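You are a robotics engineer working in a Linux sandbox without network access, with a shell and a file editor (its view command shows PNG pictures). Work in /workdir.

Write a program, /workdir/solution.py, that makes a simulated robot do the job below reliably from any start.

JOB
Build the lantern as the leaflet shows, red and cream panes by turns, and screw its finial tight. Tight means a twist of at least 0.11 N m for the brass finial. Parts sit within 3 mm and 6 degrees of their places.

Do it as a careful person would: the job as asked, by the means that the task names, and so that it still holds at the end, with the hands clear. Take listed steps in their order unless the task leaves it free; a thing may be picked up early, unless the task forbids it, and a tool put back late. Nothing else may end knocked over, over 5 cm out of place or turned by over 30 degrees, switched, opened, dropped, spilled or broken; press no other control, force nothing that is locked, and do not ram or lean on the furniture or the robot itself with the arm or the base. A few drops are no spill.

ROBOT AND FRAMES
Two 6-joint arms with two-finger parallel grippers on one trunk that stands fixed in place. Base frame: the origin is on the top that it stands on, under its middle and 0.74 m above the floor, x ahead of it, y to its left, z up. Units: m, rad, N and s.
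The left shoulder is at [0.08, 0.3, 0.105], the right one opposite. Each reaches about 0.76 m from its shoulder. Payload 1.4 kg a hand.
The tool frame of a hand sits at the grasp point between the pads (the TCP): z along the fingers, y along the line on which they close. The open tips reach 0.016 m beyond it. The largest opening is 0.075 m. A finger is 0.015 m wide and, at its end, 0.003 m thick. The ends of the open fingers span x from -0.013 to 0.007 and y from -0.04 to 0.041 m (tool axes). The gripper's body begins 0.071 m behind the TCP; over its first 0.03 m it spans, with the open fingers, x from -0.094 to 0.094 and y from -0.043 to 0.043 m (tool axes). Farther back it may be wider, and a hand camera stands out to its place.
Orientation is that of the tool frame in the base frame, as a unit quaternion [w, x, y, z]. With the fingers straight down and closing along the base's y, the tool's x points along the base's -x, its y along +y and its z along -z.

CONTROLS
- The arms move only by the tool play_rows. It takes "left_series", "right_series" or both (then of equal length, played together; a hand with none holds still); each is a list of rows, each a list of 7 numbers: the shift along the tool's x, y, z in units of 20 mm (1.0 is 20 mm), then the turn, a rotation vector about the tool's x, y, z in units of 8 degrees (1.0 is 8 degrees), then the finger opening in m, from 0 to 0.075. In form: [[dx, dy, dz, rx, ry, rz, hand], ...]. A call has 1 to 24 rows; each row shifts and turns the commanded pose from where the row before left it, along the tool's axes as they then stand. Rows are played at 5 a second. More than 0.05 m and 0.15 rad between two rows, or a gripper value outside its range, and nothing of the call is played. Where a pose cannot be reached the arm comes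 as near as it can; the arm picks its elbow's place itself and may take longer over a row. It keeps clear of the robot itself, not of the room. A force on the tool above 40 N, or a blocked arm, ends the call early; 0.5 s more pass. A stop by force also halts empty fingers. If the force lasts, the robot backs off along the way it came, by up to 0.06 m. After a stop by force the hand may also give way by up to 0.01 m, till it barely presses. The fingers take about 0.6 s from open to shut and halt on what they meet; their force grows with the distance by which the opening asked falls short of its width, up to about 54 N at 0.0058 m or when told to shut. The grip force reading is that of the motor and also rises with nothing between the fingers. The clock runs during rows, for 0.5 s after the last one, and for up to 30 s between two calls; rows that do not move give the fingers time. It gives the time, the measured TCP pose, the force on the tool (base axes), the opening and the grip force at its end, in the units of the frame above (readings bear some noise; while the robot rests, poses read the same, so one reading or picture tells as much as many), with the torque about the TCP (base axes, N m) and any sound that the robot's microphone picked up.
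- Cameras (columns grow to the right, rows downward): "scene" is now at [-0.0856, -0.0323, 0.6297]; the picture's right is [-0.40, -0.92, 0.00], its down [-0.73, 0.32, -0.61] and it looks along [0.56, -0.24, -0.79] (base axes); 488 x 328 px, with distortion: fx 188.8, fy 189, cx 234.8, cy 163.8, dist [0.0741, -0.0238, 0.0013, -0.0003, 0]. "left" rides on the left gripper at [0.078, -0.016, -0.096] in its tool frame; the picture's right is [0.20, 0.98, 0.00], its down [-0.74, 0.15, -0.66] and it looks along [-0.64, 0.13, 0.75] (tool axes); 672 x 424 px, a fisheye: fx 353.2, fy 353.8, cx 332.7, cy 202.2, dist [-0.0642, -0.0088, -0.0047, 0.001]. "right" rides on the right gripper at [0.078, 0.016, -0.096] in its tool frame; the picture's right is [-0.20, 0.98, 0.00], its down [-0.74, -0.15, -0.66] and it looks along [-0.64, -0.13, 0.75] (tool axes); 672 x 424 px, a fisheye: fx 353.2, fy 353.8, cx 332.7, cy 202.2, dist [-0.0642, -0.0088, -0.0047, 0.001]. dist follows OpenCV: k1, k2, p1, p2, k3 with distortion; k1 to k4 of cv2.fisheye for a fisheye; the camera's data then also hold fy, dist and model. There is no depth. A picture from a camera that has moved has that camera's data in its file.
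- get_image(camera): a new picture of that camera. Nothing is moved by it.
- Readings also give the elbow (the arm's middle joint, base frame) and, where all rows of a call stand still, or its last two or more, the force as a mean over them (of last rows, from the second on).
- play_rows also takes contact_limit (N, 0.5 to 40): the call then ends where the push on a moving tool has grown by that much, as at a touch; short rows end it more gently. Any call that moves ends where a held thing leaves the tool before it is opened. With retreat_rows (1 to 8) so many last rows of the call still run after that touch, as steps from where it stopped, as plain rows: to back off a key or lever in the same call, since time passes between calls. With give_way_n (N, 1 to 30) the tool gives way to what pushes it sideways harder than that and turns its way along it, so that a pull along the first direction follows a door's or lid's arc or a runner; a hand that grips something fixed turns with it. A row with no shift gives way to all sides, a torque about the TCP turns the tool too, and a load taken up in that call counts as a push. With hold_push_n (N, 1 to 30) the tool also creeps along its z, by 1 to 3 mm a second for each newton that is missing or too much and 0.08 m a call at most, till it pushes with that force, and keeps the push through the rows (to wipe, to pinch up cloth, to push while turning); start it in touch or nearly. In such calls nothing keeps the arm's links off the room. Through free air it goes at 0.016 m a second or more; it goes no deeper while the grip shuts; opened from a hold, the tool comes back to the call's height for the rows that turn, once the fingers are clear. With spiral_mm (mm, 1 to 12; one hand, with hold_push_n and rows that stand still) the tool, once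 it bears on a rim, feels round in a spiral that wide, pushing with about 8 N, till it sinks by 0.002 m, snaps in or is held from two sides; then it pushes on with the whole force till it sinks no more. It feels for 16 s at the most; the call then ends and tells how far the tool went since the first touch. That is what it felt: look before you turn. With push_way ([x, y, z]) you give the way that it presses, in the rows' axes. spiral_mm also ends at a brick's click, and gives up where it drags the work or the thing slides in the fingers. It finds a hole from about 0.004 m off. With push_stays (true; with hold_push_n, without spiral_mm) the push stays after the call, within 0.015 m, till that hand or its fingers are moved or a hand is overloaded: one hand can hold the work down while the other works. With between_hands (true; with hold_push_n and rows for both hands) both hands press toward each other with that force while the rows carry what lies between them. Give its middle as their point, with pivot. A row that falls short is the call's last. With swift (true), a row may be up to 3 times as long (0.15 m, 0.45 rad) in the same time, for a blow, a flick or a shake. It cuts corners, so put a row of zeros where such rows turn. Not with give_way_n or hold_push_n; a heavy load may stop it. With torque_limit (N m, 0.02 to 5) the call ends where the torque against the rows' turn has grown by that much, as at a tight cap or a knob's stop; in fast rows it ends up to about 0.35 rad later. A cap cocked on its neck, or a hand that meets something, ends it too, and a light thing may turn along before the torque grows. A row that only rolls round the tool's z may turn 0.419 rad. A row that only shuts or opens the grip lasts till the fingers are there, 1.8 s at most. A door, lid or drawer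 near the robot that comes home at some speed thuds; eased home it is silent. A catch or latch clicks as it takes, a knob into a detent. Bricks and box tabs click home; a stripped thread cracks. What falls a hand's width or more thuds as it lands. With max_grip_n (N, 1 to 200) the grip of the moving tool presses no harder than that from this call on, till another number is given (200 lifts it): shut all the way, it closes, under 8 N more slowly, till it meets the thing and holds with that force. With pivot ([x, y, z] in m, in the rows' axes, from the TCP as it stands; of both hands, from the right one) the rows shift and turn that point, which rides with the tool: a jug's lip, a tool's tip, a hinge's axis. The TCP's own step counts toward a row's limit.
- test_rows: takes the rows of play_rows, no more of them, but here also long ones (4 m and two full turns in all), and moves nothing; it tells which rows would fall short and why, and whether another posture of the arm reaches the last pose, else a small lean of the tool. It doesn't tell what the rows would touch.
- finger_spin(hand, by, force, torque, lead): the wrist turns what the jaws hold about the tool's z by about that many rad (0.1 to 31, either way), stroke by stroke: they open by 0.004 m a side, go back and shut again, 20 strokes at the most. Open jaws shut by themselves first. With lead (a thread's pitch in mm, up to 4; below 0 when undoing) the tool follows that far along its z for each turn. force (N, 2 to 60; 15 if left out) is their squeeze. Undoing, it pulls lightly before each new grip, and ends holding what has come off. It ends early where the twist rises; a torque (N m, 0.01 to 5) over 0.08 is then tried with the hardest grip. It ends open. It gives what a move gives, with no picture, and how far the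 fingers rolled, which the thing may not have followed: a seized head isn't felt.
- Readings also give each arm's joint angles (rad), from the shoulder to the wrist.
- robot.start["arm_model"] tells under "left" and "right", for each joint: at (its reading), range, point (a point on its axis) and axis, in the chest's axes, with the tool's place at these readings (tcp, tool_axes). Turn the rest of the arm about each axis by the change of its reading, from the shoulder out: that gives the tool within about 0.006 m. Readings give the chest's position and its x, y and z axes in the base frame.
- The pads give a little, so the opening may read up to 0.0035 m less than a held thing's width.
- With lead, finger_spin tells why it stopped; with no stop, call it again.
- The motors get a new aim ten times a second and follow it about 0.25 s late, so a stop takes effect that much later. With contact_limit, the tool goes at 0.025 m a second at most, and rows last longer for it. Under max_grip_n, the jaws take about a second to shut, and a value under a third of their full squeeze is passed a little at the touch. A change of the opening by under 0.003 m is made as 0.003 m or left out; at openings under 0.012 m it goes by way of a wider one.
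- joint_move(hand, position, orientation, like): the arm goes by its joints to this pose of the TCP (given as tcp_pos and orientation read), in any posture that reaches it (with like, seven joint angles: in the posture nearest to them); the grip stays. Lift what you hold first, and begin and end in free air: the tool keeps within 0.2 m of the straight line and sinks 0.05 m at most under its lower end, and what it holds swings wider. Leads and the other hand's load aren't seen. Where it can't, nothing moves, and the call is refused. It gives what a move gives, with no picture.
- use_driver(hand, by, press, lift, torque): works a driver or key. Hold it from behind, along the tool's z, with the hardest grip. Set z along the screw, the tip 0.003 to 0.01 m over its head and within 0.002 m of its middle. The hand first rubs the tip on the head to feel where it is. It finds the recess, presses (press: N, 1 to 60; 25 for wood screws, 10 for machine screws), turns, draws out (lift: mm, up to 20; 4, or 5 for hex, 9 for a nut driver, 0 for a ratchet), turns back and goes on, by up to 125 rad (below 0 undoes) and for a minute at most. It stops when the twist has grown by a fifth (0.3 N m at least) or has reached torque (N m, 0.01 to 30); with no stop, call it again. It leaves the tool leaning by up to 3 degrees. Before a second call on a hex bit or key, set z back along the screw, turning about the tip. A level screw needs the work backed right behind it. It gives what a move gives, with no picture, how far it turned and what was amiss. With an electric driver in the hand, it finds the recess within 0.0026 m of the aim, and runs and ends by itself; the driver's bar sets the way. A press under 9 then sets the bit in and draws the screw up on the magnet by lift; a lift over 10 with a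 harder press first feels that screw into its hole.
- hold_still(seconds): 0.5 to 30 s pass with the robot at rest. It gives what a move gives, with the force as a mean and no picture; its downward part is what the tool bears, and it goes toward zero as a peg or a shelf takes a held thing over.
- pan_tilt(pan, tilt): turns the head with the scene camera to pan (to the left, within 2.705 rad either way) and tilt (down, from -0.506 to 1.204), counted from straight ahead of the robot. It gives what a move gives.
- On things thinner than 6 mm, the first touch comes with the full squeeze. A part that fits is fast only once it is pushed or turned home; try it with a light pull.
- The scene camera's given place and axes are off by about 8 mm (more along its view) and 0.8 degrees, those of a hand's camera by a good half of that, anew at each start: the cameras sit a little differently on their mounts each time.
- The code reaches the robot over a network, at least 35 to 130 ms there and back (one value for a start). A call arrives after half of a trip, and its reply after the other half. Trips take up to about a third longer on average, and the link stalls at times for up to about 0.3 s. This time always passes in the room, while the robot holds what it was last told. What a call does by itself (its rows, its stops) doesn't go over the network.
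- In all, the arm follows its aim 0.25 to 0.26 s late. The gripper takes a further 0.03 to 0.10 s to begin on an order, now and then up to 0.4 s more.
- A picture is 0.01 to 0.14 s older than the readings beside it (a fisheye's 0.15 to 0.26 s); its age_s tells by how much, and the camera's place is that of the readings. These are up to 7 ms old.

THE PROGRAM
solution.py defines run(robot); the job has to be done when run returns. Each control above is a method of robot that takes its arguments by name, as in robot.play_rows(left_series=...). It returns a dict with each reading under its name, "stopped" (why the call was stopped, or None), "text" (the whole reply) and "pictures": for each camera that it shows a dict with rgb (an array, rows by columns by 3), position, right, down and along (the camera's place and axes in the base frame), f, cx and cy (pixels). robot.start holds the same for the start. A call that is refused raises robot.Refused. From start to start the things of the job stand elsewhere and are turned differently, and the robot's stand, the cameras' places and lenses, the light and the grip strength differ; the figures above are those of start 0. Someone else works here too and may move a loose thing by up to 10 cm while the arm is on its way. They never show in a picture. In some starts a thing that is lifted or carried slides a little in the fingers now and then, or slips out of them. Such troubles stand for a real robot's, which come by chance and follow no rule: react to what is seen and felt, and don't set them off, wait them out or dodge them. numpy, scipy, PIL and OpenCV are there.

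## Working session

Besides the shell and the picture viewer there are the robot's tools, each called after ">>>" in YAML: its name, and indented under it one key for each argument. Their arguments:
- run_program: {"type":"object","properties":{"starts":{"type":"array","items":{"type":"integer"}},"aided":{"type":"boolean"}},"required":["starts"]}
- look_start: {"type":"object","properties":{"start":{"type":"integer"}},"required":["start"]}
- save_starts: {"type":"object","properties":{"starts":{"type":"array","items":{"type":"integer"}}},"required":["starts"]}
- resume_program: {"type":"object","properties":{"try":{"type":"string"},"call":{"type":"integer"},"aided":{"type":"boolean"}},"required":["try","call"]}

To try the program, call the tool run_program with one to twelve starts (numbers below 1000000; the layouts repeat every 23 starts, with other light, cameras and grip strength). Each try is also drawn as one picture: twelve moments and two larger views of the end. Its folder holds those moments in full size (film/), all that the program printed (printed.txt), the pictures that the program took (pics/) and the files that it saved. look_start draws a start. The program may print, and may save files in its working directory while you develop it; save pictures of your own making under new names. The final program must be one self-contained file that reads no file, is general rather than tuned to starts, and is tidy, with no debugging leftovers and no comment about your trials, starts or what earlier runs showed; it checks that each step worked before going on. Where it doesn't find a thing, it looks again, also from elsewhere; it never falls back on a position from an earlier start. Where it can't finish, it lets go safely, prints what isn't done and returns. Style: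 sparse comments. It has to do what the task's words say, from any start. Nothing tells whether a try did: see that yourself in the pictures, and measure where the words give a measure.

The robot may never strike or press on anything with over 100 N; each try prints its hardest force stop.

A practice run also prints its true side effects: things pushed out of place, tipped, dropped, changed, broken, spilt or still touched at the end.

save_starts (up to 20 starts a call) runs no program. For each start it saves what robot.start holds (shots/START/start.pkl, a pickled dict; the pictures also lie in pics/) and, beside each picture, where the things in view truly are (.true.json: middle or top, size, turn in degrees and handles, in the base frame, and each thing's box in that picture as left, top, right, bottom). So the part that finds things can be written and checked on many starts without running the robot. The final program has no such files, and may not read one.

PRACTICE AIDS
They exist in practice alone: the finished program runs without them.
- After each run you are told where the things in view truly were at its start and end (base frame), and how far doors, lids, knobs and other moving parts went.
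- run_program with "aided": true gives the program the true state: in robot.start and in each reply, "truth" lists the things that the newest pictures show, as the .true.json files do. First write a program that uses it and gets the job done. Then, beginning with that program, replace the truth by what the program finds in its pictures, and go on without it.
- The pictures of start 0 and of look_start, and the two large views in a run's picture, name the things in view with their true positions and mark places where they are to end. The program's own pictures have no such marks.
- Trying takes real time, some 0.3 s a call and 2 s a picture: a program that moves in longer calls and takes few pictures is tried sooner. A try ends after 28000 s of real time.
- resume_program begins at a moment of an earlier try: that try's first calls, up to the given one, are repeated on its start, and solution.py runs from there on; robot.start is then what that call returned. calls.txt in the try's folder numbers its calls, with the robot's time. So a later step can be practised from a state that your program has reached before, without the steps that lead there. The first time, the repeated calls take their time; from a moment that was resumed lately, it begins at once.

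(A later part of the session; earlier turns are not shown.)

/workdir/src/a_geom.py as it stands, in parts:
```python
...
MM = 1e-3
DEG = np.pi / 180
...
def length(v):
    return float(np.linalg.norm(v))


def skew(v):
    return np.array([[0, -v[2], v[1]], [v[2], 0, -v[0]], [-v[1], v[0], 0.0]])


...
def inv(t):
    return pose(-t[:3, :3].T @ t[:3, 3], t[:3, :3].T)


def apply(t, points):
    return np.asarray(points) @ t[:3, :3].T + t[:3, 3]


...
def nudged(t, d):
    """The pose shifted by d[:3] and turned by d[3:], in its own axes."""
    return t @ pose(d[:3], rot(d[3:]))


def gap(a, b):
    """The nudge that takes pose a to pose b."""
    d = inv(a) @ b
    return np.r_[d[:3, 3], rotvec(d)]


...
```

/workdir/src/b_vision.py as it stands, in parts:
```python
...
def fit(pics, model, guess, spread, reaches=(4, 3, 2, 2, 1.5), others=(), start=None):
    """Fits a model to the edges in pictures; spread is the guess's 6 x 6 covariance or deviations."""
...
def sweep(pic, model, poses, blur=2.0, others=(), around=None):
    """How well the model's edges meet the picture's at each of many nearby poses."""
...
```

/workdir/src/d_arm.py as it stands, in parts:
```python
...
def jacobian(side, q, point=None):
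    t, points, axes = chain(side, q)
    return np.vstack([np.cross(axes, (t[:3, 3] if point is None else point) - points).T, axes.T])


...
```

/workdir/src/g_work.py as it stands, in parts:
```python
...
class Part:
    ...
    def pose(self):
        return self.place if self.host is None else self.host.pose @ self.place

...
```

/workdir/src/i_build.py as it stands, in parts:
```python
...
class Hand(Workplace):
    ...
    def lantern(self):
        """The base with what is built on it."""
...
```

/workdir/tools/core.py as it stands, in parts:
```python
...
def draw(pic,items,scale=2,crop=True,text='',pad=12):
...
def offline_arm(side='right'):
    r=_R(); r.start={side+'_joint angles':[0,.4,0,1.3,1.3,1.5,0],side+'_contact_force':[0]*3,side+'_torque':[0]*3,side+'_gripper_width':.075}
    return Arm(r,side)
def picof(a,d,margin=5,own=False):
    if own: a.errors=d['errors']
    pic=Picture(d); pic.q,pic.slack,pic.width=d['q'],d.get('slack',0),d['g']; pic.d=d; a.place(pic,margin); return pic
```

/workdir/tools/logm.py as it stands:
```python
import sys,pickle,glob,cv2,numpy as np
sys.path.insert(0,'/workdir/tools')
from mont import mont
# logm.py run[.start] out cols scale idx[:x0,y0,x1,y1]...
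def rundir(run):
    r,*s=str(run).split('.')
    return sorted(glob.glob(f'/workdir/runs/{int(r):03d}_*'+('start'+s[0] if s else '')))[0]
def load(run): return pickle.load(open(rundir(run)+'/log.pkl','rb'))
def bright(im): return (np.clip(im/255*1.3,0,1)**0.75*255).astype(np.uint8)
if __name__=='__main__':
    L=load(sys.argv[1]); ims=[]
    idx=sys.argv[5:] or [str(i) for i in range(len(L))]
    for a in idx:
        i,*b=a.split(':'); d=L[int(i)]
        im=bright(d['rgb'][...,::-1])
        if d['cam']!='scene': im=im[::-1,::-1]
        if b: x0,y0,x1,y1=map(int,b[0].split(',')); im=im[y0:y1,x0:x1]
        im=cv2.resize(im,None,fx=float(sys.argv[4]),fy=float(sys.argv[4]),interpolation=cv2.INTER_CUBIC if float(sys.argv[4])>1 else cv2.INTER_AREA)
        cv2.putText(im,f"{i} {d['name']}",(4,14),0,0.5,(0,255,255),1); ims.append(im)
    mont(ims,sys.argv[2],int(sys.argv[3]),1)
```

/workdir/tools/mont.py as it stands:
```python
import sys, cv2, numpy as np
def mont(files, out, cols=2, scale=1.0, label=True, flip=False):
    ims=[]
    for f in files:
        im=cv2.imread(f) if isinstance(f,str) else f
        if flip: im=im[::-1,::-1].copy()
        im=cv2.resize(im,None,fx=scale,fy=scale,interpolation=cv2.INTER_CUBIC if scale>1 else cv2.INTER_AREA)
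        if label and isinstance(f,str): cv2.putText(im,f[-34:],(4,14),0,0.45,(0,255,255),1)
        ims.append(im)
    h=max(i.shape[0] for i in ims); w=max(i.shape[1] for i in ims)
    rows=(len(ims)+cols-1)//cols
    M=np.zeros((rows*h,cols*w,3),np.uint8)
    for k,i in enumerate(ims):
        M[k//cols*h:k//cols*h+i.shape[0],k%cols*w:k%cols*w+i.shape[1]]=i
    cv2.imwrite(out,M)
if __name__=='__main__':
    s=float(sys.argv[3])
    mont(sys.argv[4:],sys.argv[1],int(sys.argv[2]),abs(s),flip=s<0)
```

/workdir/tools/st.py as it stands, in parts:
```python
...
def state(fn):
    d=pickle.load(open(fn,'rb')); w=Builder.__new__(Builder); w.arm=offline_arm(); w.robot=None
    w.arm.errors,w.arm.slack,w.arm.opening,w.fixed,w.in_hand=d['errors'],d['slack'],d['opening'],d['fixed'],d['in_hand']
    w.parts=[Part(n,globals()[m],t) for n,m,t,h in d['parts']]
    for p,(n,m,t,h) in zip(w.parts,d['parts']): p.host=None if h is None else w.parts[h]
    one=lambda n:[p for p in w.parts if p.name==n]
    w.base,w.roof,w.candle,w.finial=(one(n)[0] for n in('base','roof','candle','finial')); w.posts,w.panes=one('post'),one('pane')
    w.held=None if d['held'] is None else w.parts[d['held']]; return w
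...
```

View /workdir/view/a.png

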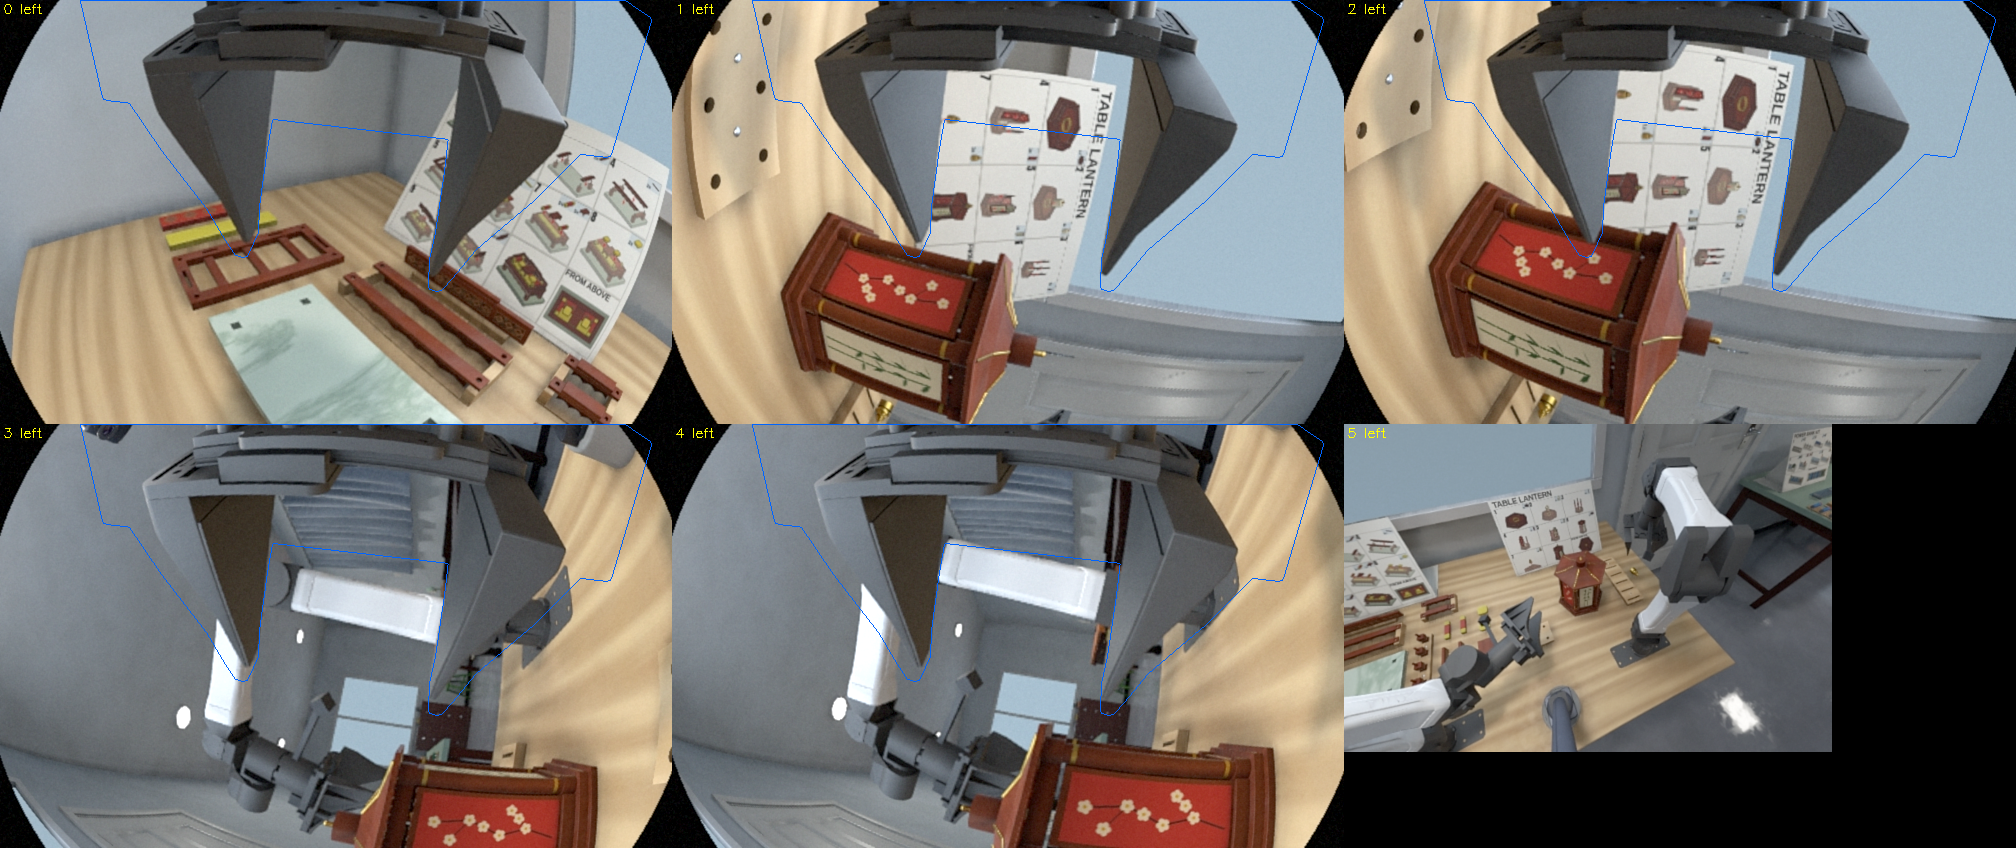

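```bash
cd /workdir/tools; cat > t34.py <<'E'
from st import *
w=state('/workdir/runs/022_start0/state_c660.pkl'); L=offline_arm('left'); D=load('28')
ims=[]
for i in(1,3):
    p=picof(L,D[i],10); ims.append(draw(p,[(w.lantern(),w.base.pose)],1.4,False))
for i,(x0,y0) in((2,(250,0)),(4,(210,0))):
    im=bright(D[i]['rgb'][...,::-1])[y0:y0+210,x0:x0+190]; ims.append(cv2.resize(np.ascontiguousarray(im[::-1,::-1]),None,fx=4,fy=4,interpolation=cv2.INTER_CUBIC))
mont(ims,'/workdir/view/a.png',2,1)
E
python3 t34.py
```

```text
(no output)
```

View /workdir/view/a.png

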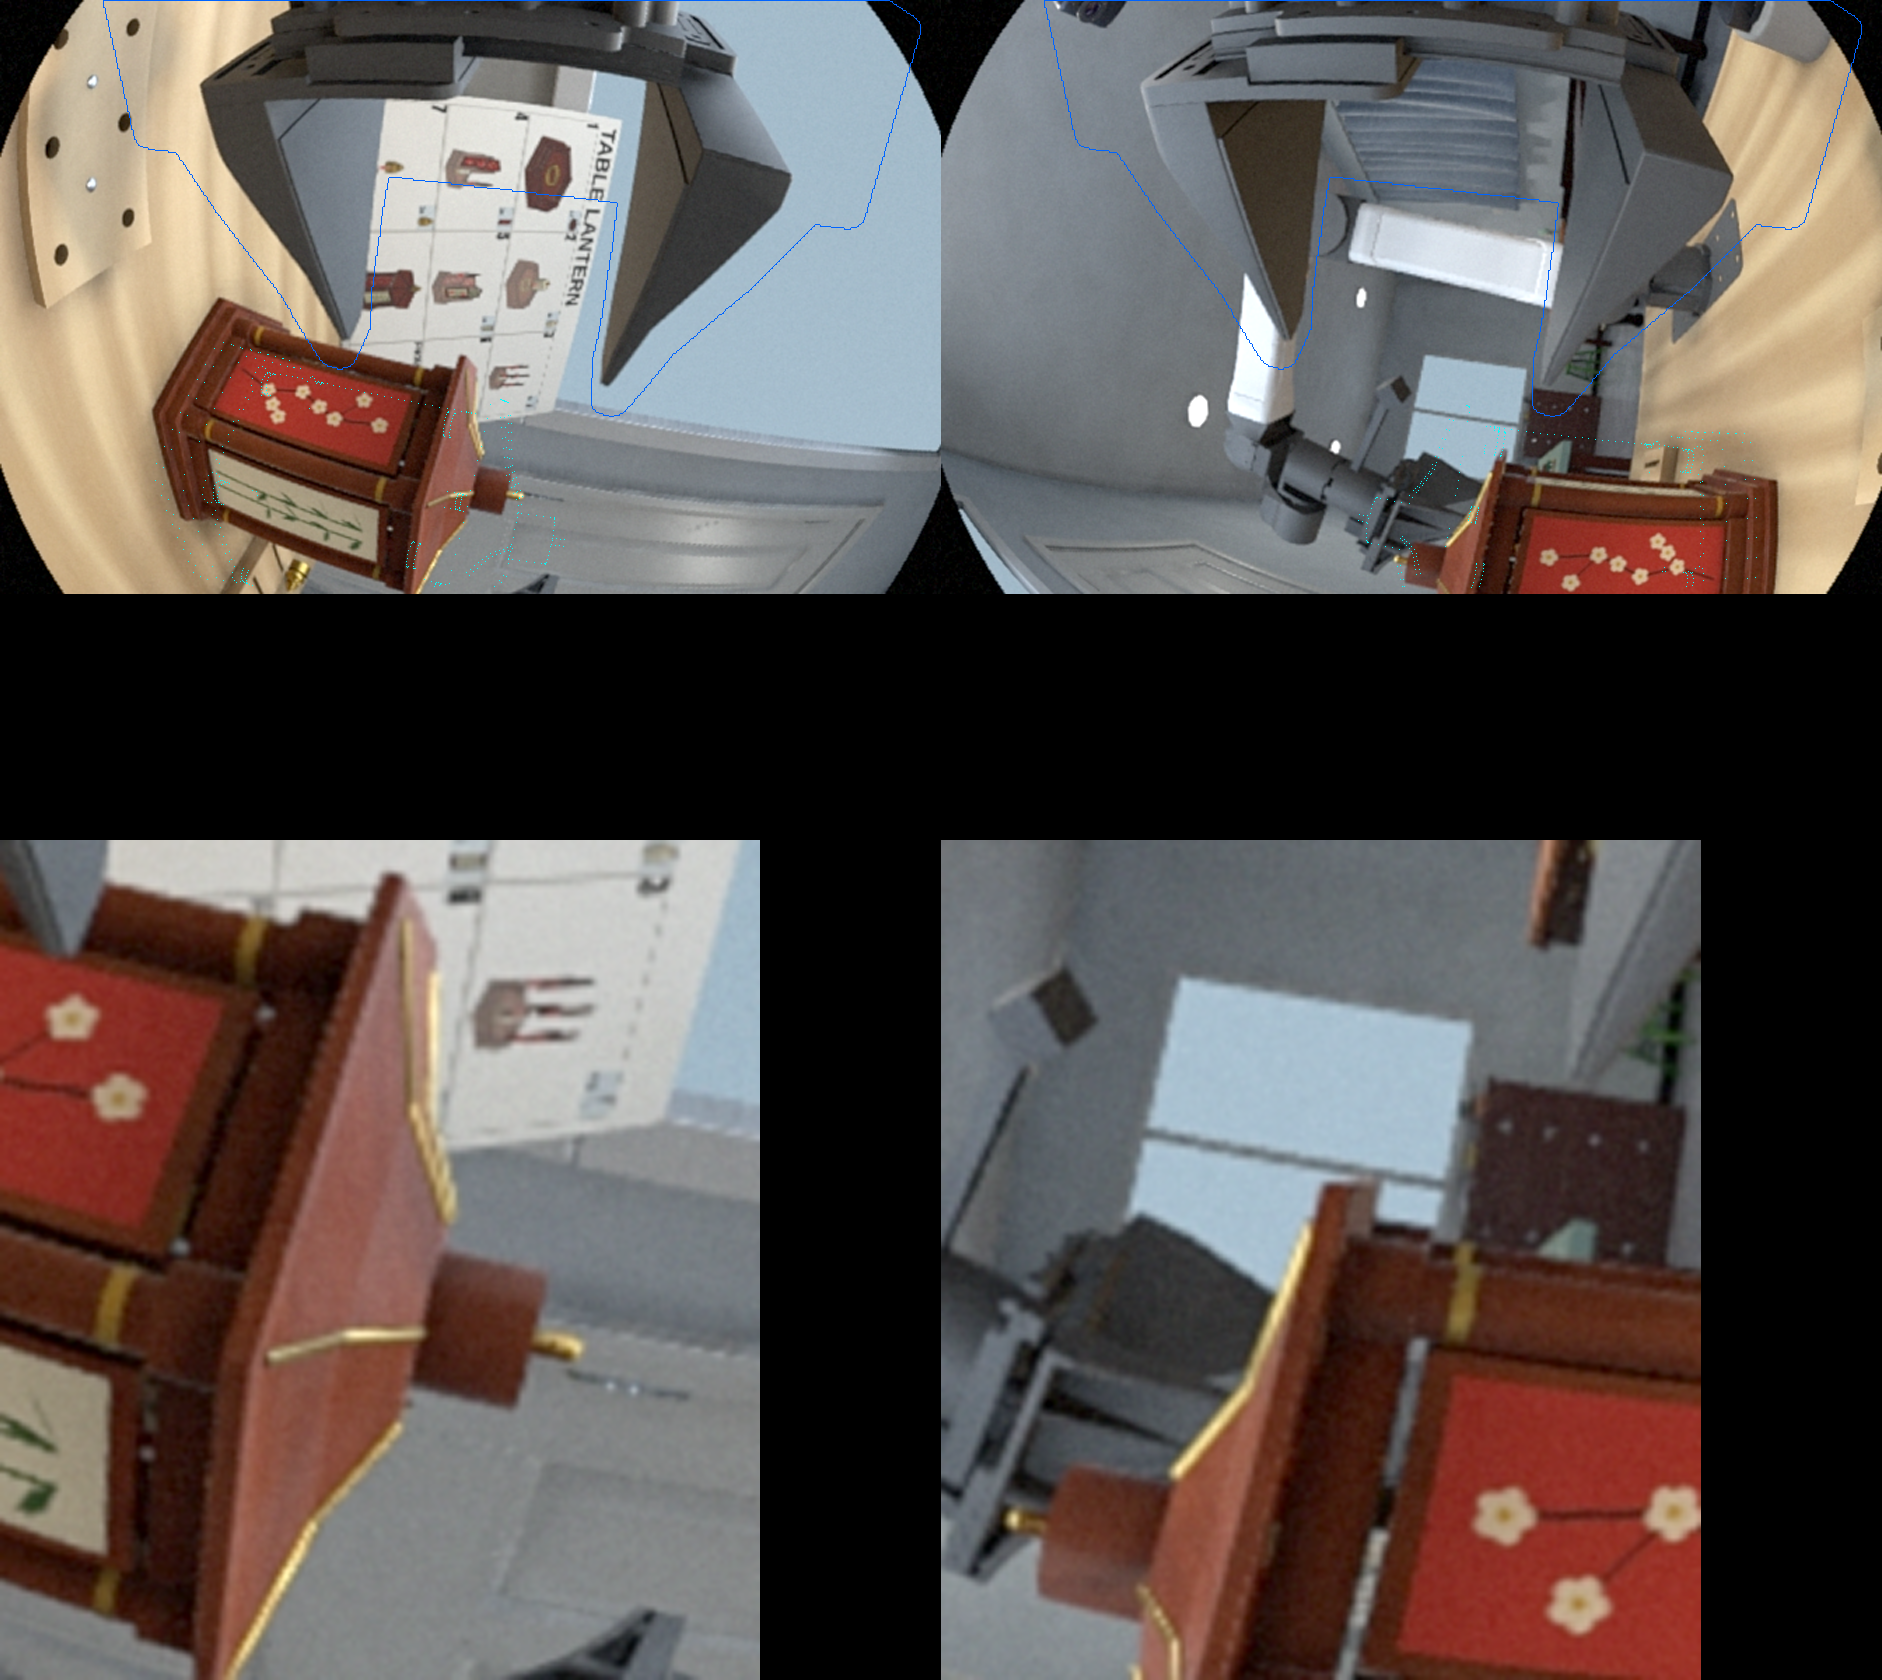

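```bash
cd /workdir; cat >> src/b_vision.py <<'E'


def spread_at(frame, deviations, t):
    """The root of the covariance of pose t, where it is uncertain along and about another frame's axes."""
    r, p = (inv(t) @ frame)[:3, :3], (inv(t) @ frame)[:3, 3]
    return np.block([[r, skew(p) @ r], [0 * r, r]]) * deviations


def hunt(pic, model, guess, frame, deviations, others=(), count=2500):
    """Fits a model that may be far from its guess, by deviations along and about a frame's axes."""
    rng, in_frame, around = np.random.default_rng(0), inv(frame) @ guess, guess
    kept = np.zeros((1, 6))
    for blur, noise in ((9, 1.2), (7, 0.5), (5, 0.25), (3.5, 0.12), (2.5, 0.06)):
        tries = np.vstack([kept, kept[np.arange(count) % len(kept)] + noise * rng.normal(size=(count, 6))])
        moves = np.tile(np.eye(4), (len(tries), 1, 1))
        moves[:, :3, 3] = (tries * deviations)[:, :3]
        moves[:, :3, :3] = Rotation.from_rotvec((tries * deviations)[:, 3:]).as_matrix()
        poses = frame @ moves @ in_frame
        order = np.argsort(0.002 * (tries ** 2).sum(1) - sweep(pic, model, poses, blur, others, around))
        kept, around = tries[order[:40]], poses[order[0]]
    root = spread_at(frame, deviations, around)
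    fits = [fit(pic, model, poses[k], root @ root.T / 9, (6, 5, 4, 3, 2, 2, 1.5), others) for k in order[:30:10]]
    return max(fits, key=lambda f: f.match)
E
cd tools; cat > t35.py <<'E'
from st import *
import time
w=state('/workdir/runs/022_start0/state_c660.pkl'); L=offline_arm('left'); D=load('28'); M=w.lantern()
dev=np.r_[[12*MM]*3,[4*DEG]*3]; ims=[]; rng=np.random.default_rng(1)
for i in(1,2,3,4):
    p=picof(L,D[i],10); t0=time.time(); f=hunt(p,M,w.base.pose,p.pose,dev); print(i,'%.2f %d'%(f.match,f.seen),gap(p.pose,w.base.pose@inv(f.pose)@p.pose)/np.r_[[MM]*3,[DEG]*3],'%.1fs'%(time.time()-t0))
    ims.append(draw(p,[f],1.4,False)); res=[]
    for n in range(12):
        g=p.pose@nudged(np.eye(4),rng.normal(size=6)*dev)@inv(p.pose)@f.pose; h=hunt(p,M,g,p.pose,dev); res.append('%.2f/%.0f'%(h.match,length(apply(h.pose,Z*.16)-apply(f.pose,Z*.16))/MM))
    print(*res)
mont(ims,'/workdir/view/a.png',2,1)
E
python3 t35.py
```

```text
1 0.61 552 [ -5.2635 -14.4477 -35.8847   0.8434  -2.2664  -3.0295] 1.6s
0.61/0 0.61/0 0.61/0 0.61/0 0.61/0 0.60/0 0.61/0 0.61/0 0.61/0 0.61/0 0.61/0 0.61/0
2 0.58 513 [ -6.5839 -14.6257 -35.7485   0.9221  -2.2781  -3.1572] 1.4s
0.58/0 0.58/0 0.58/0 0.58/0 0.58/0 0.58/0 0.58/0 0.58/0 0.58/0 0.58/0 0.58/0 0.58/0
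3 0.58 307 [-0.8849 24.7783 -0.1258 -0.9801  4.6404  0.7027] 1.6s
0.59/0 0.26/40 0.27/56 0.25/51 0.59/0 0.57/0 0.53/6 0.58/0 0.57/1 0.46/3 0.57/0 0.59/0
4 0.68 278 [-0.4558 26.5253  0.9159 -0.7947  4.4748  1.3323] 1.8s
0.68/0 0.68/0 0.68/0 0.68/0 0.68/0 0.67/0 0.68/0 0.67/0 0.67/0 0.67/0 0.67/0 0.68/0
```

View /workdir/view/a.png

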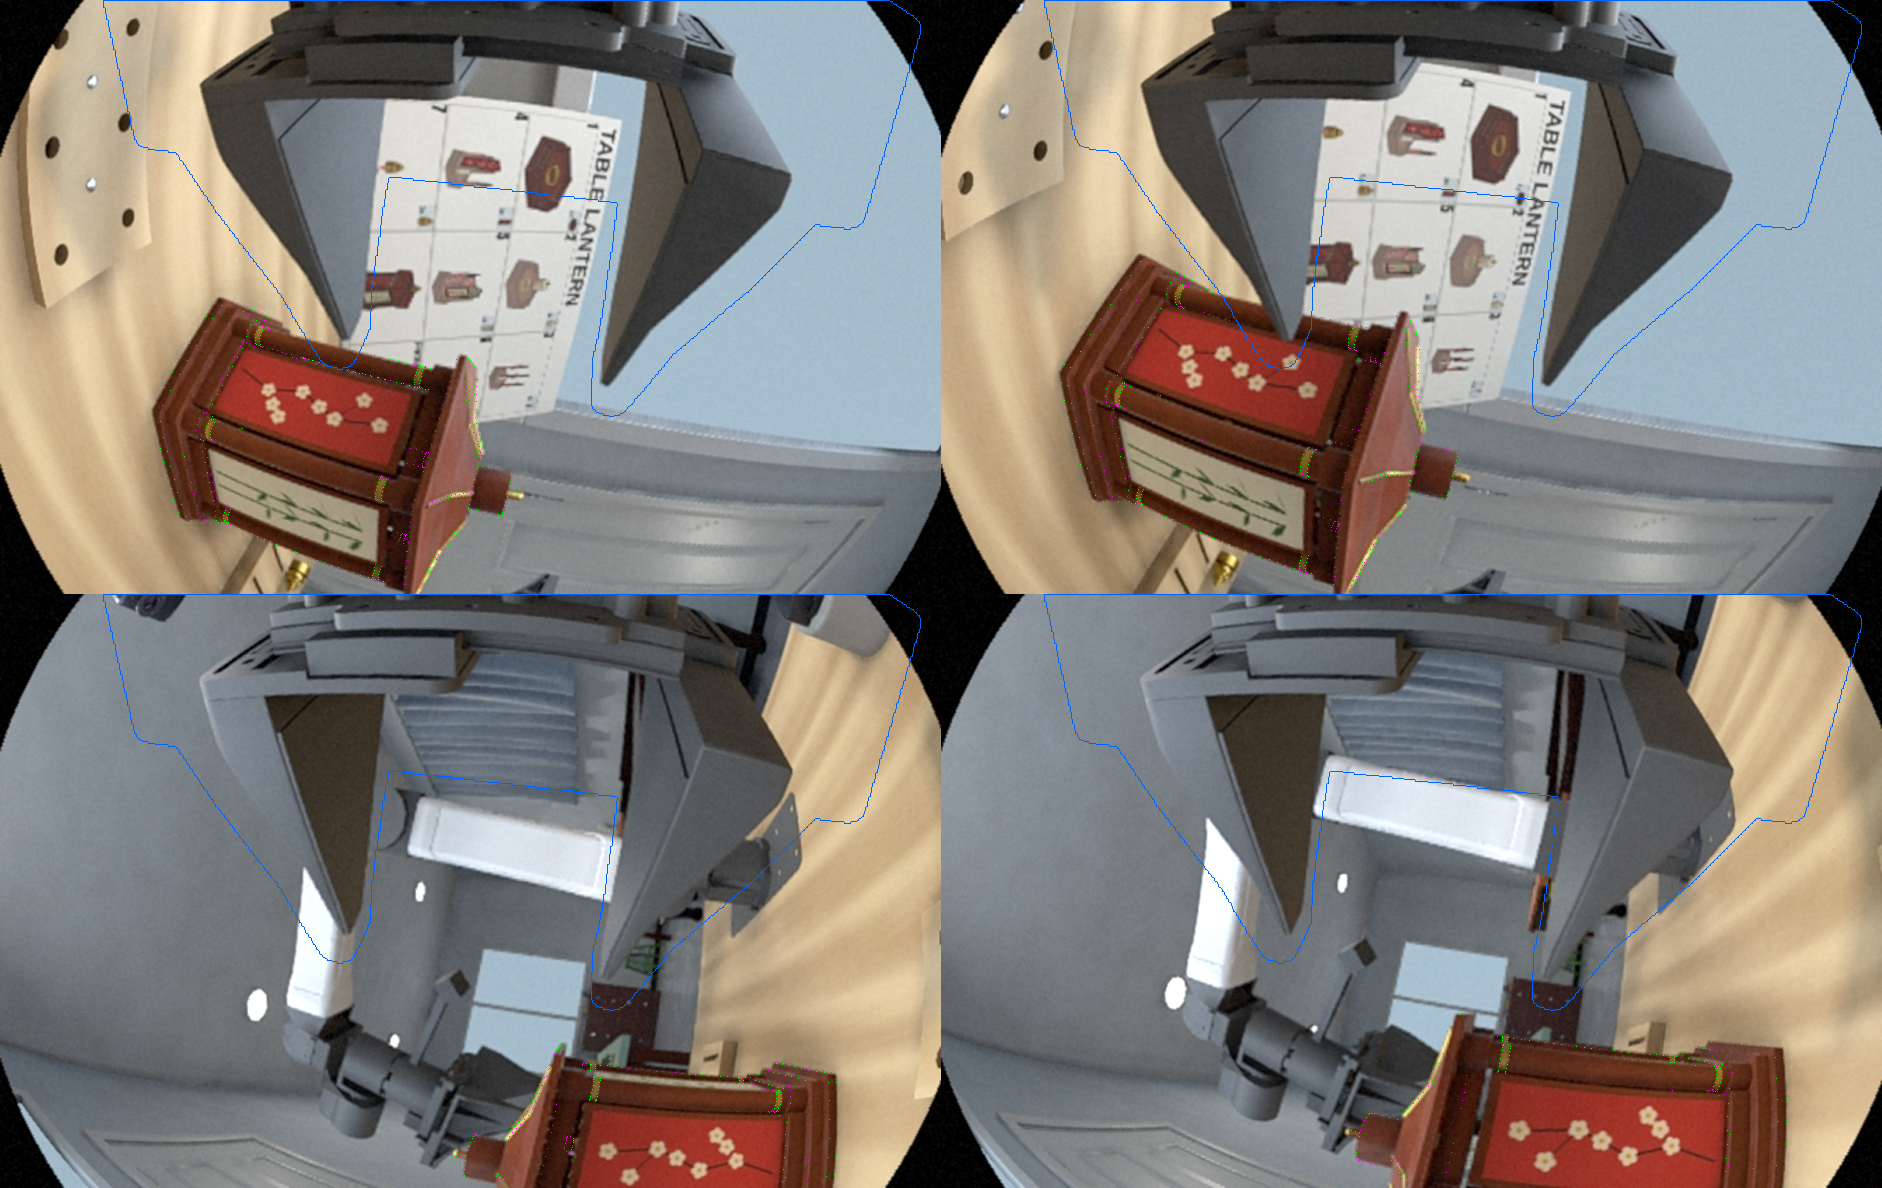

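```bash
cd /workdir/tools; cat > t36.py <<'E'
from core import *
np.set_printoptions(precision=2,suppress=True,linewidth=200)
rows={j:[] for j in range(6)}
for run in (18,21,22,24,25,26,28):
    R=pickle.load(open(rundir(str(run))+'/rec.pkl','rb'))
    for a,b in zip(R,R[1:]):
        if b['aim'] is None or a['side']!=b['side'] or b['extra']: continue
        dq=(b['q']-a['q'])/DEG; lag=(b['aim']-b['q'])/DEG; lev=jacobian(b['side'],b['q'])[2]
        free=b['g']>0.03 and not(.036<b['g']<.047 and b['gf']>10)
        if not free: continue
        for j in range(6):
            if abs(dq[j])>2.5: rows[j].append((lev[j],np.sign(lag[j]-[0,.5,.9,0,3.7,0][j]*lev[j]),lag[j],b['side']=='left'))
for j in (1,2,3,4,5):
    r=np.array(rows[j]); print('J',j+1,len(r)); edges=np.quantile(r[:,0],np.linspace(0,1,7)) if j not in(3,) else [-.3,-.22,-.17,-.12,-.06,0,.06,.12]
    for lo,hi in zip(edges,edges[1:]):
        m=(r[:,0]>=lo)&(r[:,0]<=hi); up=r[m&(r[:,1]>0),2]; dn=r[m&(r[:,1]<0),2]
        print('   lever %.3f..%.3f'%(lo,hi),'up',len(up),np.quantile(up,[.25,.5,.75]) if len(up) else '','down',len(dn),np.quantile(dn,[.25,.5,.75]) if len(dn) else '')
E
python3 t36.py
```

```text
J 2 81
   lever -0.433..-0.356 up 9 [0.1  0.73 0.78] down 5 [-2.02 -2.   -1.92]
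   lever -0.356..-0.317 up 10 [0.59 0.9  0.97] down 3 [-0.97 -0.8  -0.54]
   lever -0.317..-0.293 up 9 [0.72 0.76 1.02] down 5 [-1.43 -1.05 -0.92]
   lever -0.293..-0.245 up 11 [0.65 0.68 1.05] down 3 [-0.97 -0.88 -0.85]
   lever -0.245..-0.242 up 13 [0.33 0.4  0.52] down 0 
   lever -0.242..-0.128 up 10 [0.11 0.23 0.48] down 4 [-0.5  -0.45 -0.37]
J 3 97
   lever -0.407..-0.289 up 9 [0.95 1.1  1.18] down 8 [-1.59 -1.46 -1.17]
   lever -0.289..-0.285 up 0  down 17 [-1.53 -1.26 -0.98]
   lever -0.285..-0.269 up 8 [0.84 1.01 1.28] down 9 [-1.41 -1.14 -1.1 ]
   lever -0.269..-0.259 up 13 [1.06 1.37 1.52] down 4 [-1.37 -1.03 -0.68]
   lever -0.259..-0.247 up 14 [0.51 1.12 1.54] down 3 [-1.3  -1.29 -1.01]
   lever -0.247..-0.169 up 12 [0.59 1.07 1.28] down 5 [-1.4  -1.12 -0.95]
J 4 81
   lever -0.300..-0.220 up 0  down 0 
   lever -0.220..-0.170 up 0  down 1 [-2.32 -2.32 -2.32]
   lever -0.170..-0.120 up 1 [29.71 29.71 29.71] down 2 [-0.88 -0.88 -0.88]
   lever -0.120..-0.060 up 0  down 3 [-1.41 -1.29 -1.1 ]
   lever -0.060..0.000 up 33 [0.7  0.77 0.98] down 28 [-1.56 -1.27 -0.64]
   lever 0.000..0.060 up 8 [0.49 0.64 0.88] down 5 [-1.05 -0.7  -0.17]
   lever 0.060..0.120 up 0  down 0 
J 5 51
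   lever -0.100..-0.090 up 0  down 9 [-1.19 -1.14 -0.98]
   lever -0.090..-0.090 up 0  down 8 [-1.22 -1.15 -1.12]
   lever -0.090..-0.049 up 0  down 9 [-1.32 -1.25 -1.15]
   lever -0.049..-0.003 up 1 [0.75 0.75 0.75] down 8 [-0.8  -0.75 -0.52]
   lever -0.003..0.005 up 3 [0.83 0.85 1.47] down 5 [-0.56 -0.46 -0.41]
   lever 0.005..0.049 up 7 [0.71 0.78 0.96] down 2 [-48.8  -32.81 -16.82]
J 6 65
   lever -0.044..-0.001 up 3 [0.69 0.81 0.95] down 8 [-1.27 -1.13 -0.8 ]
   lever -0.001..-0.000 up 0  down 11 [-1.   -0.91 -0.75]
   lever -0.000..-0.000 up 1 [1.6 1.6 1.6] down 10 [-1.17 -1.04 -0.66]
   lever -0.000..0.001 up 8 [0.57 0.65 1.16] down 3 [-1.07 -0.98 -0.85]
   lever 0.001..0.002 up 8 [0.74 0.87 1.03] down 3 [-31.08  -0.93  -0.47]
   lever 0.002..0.044 up 10 [0.86 0.94 1.07] down 1 [-88.06 -88.06 -88.06]
```

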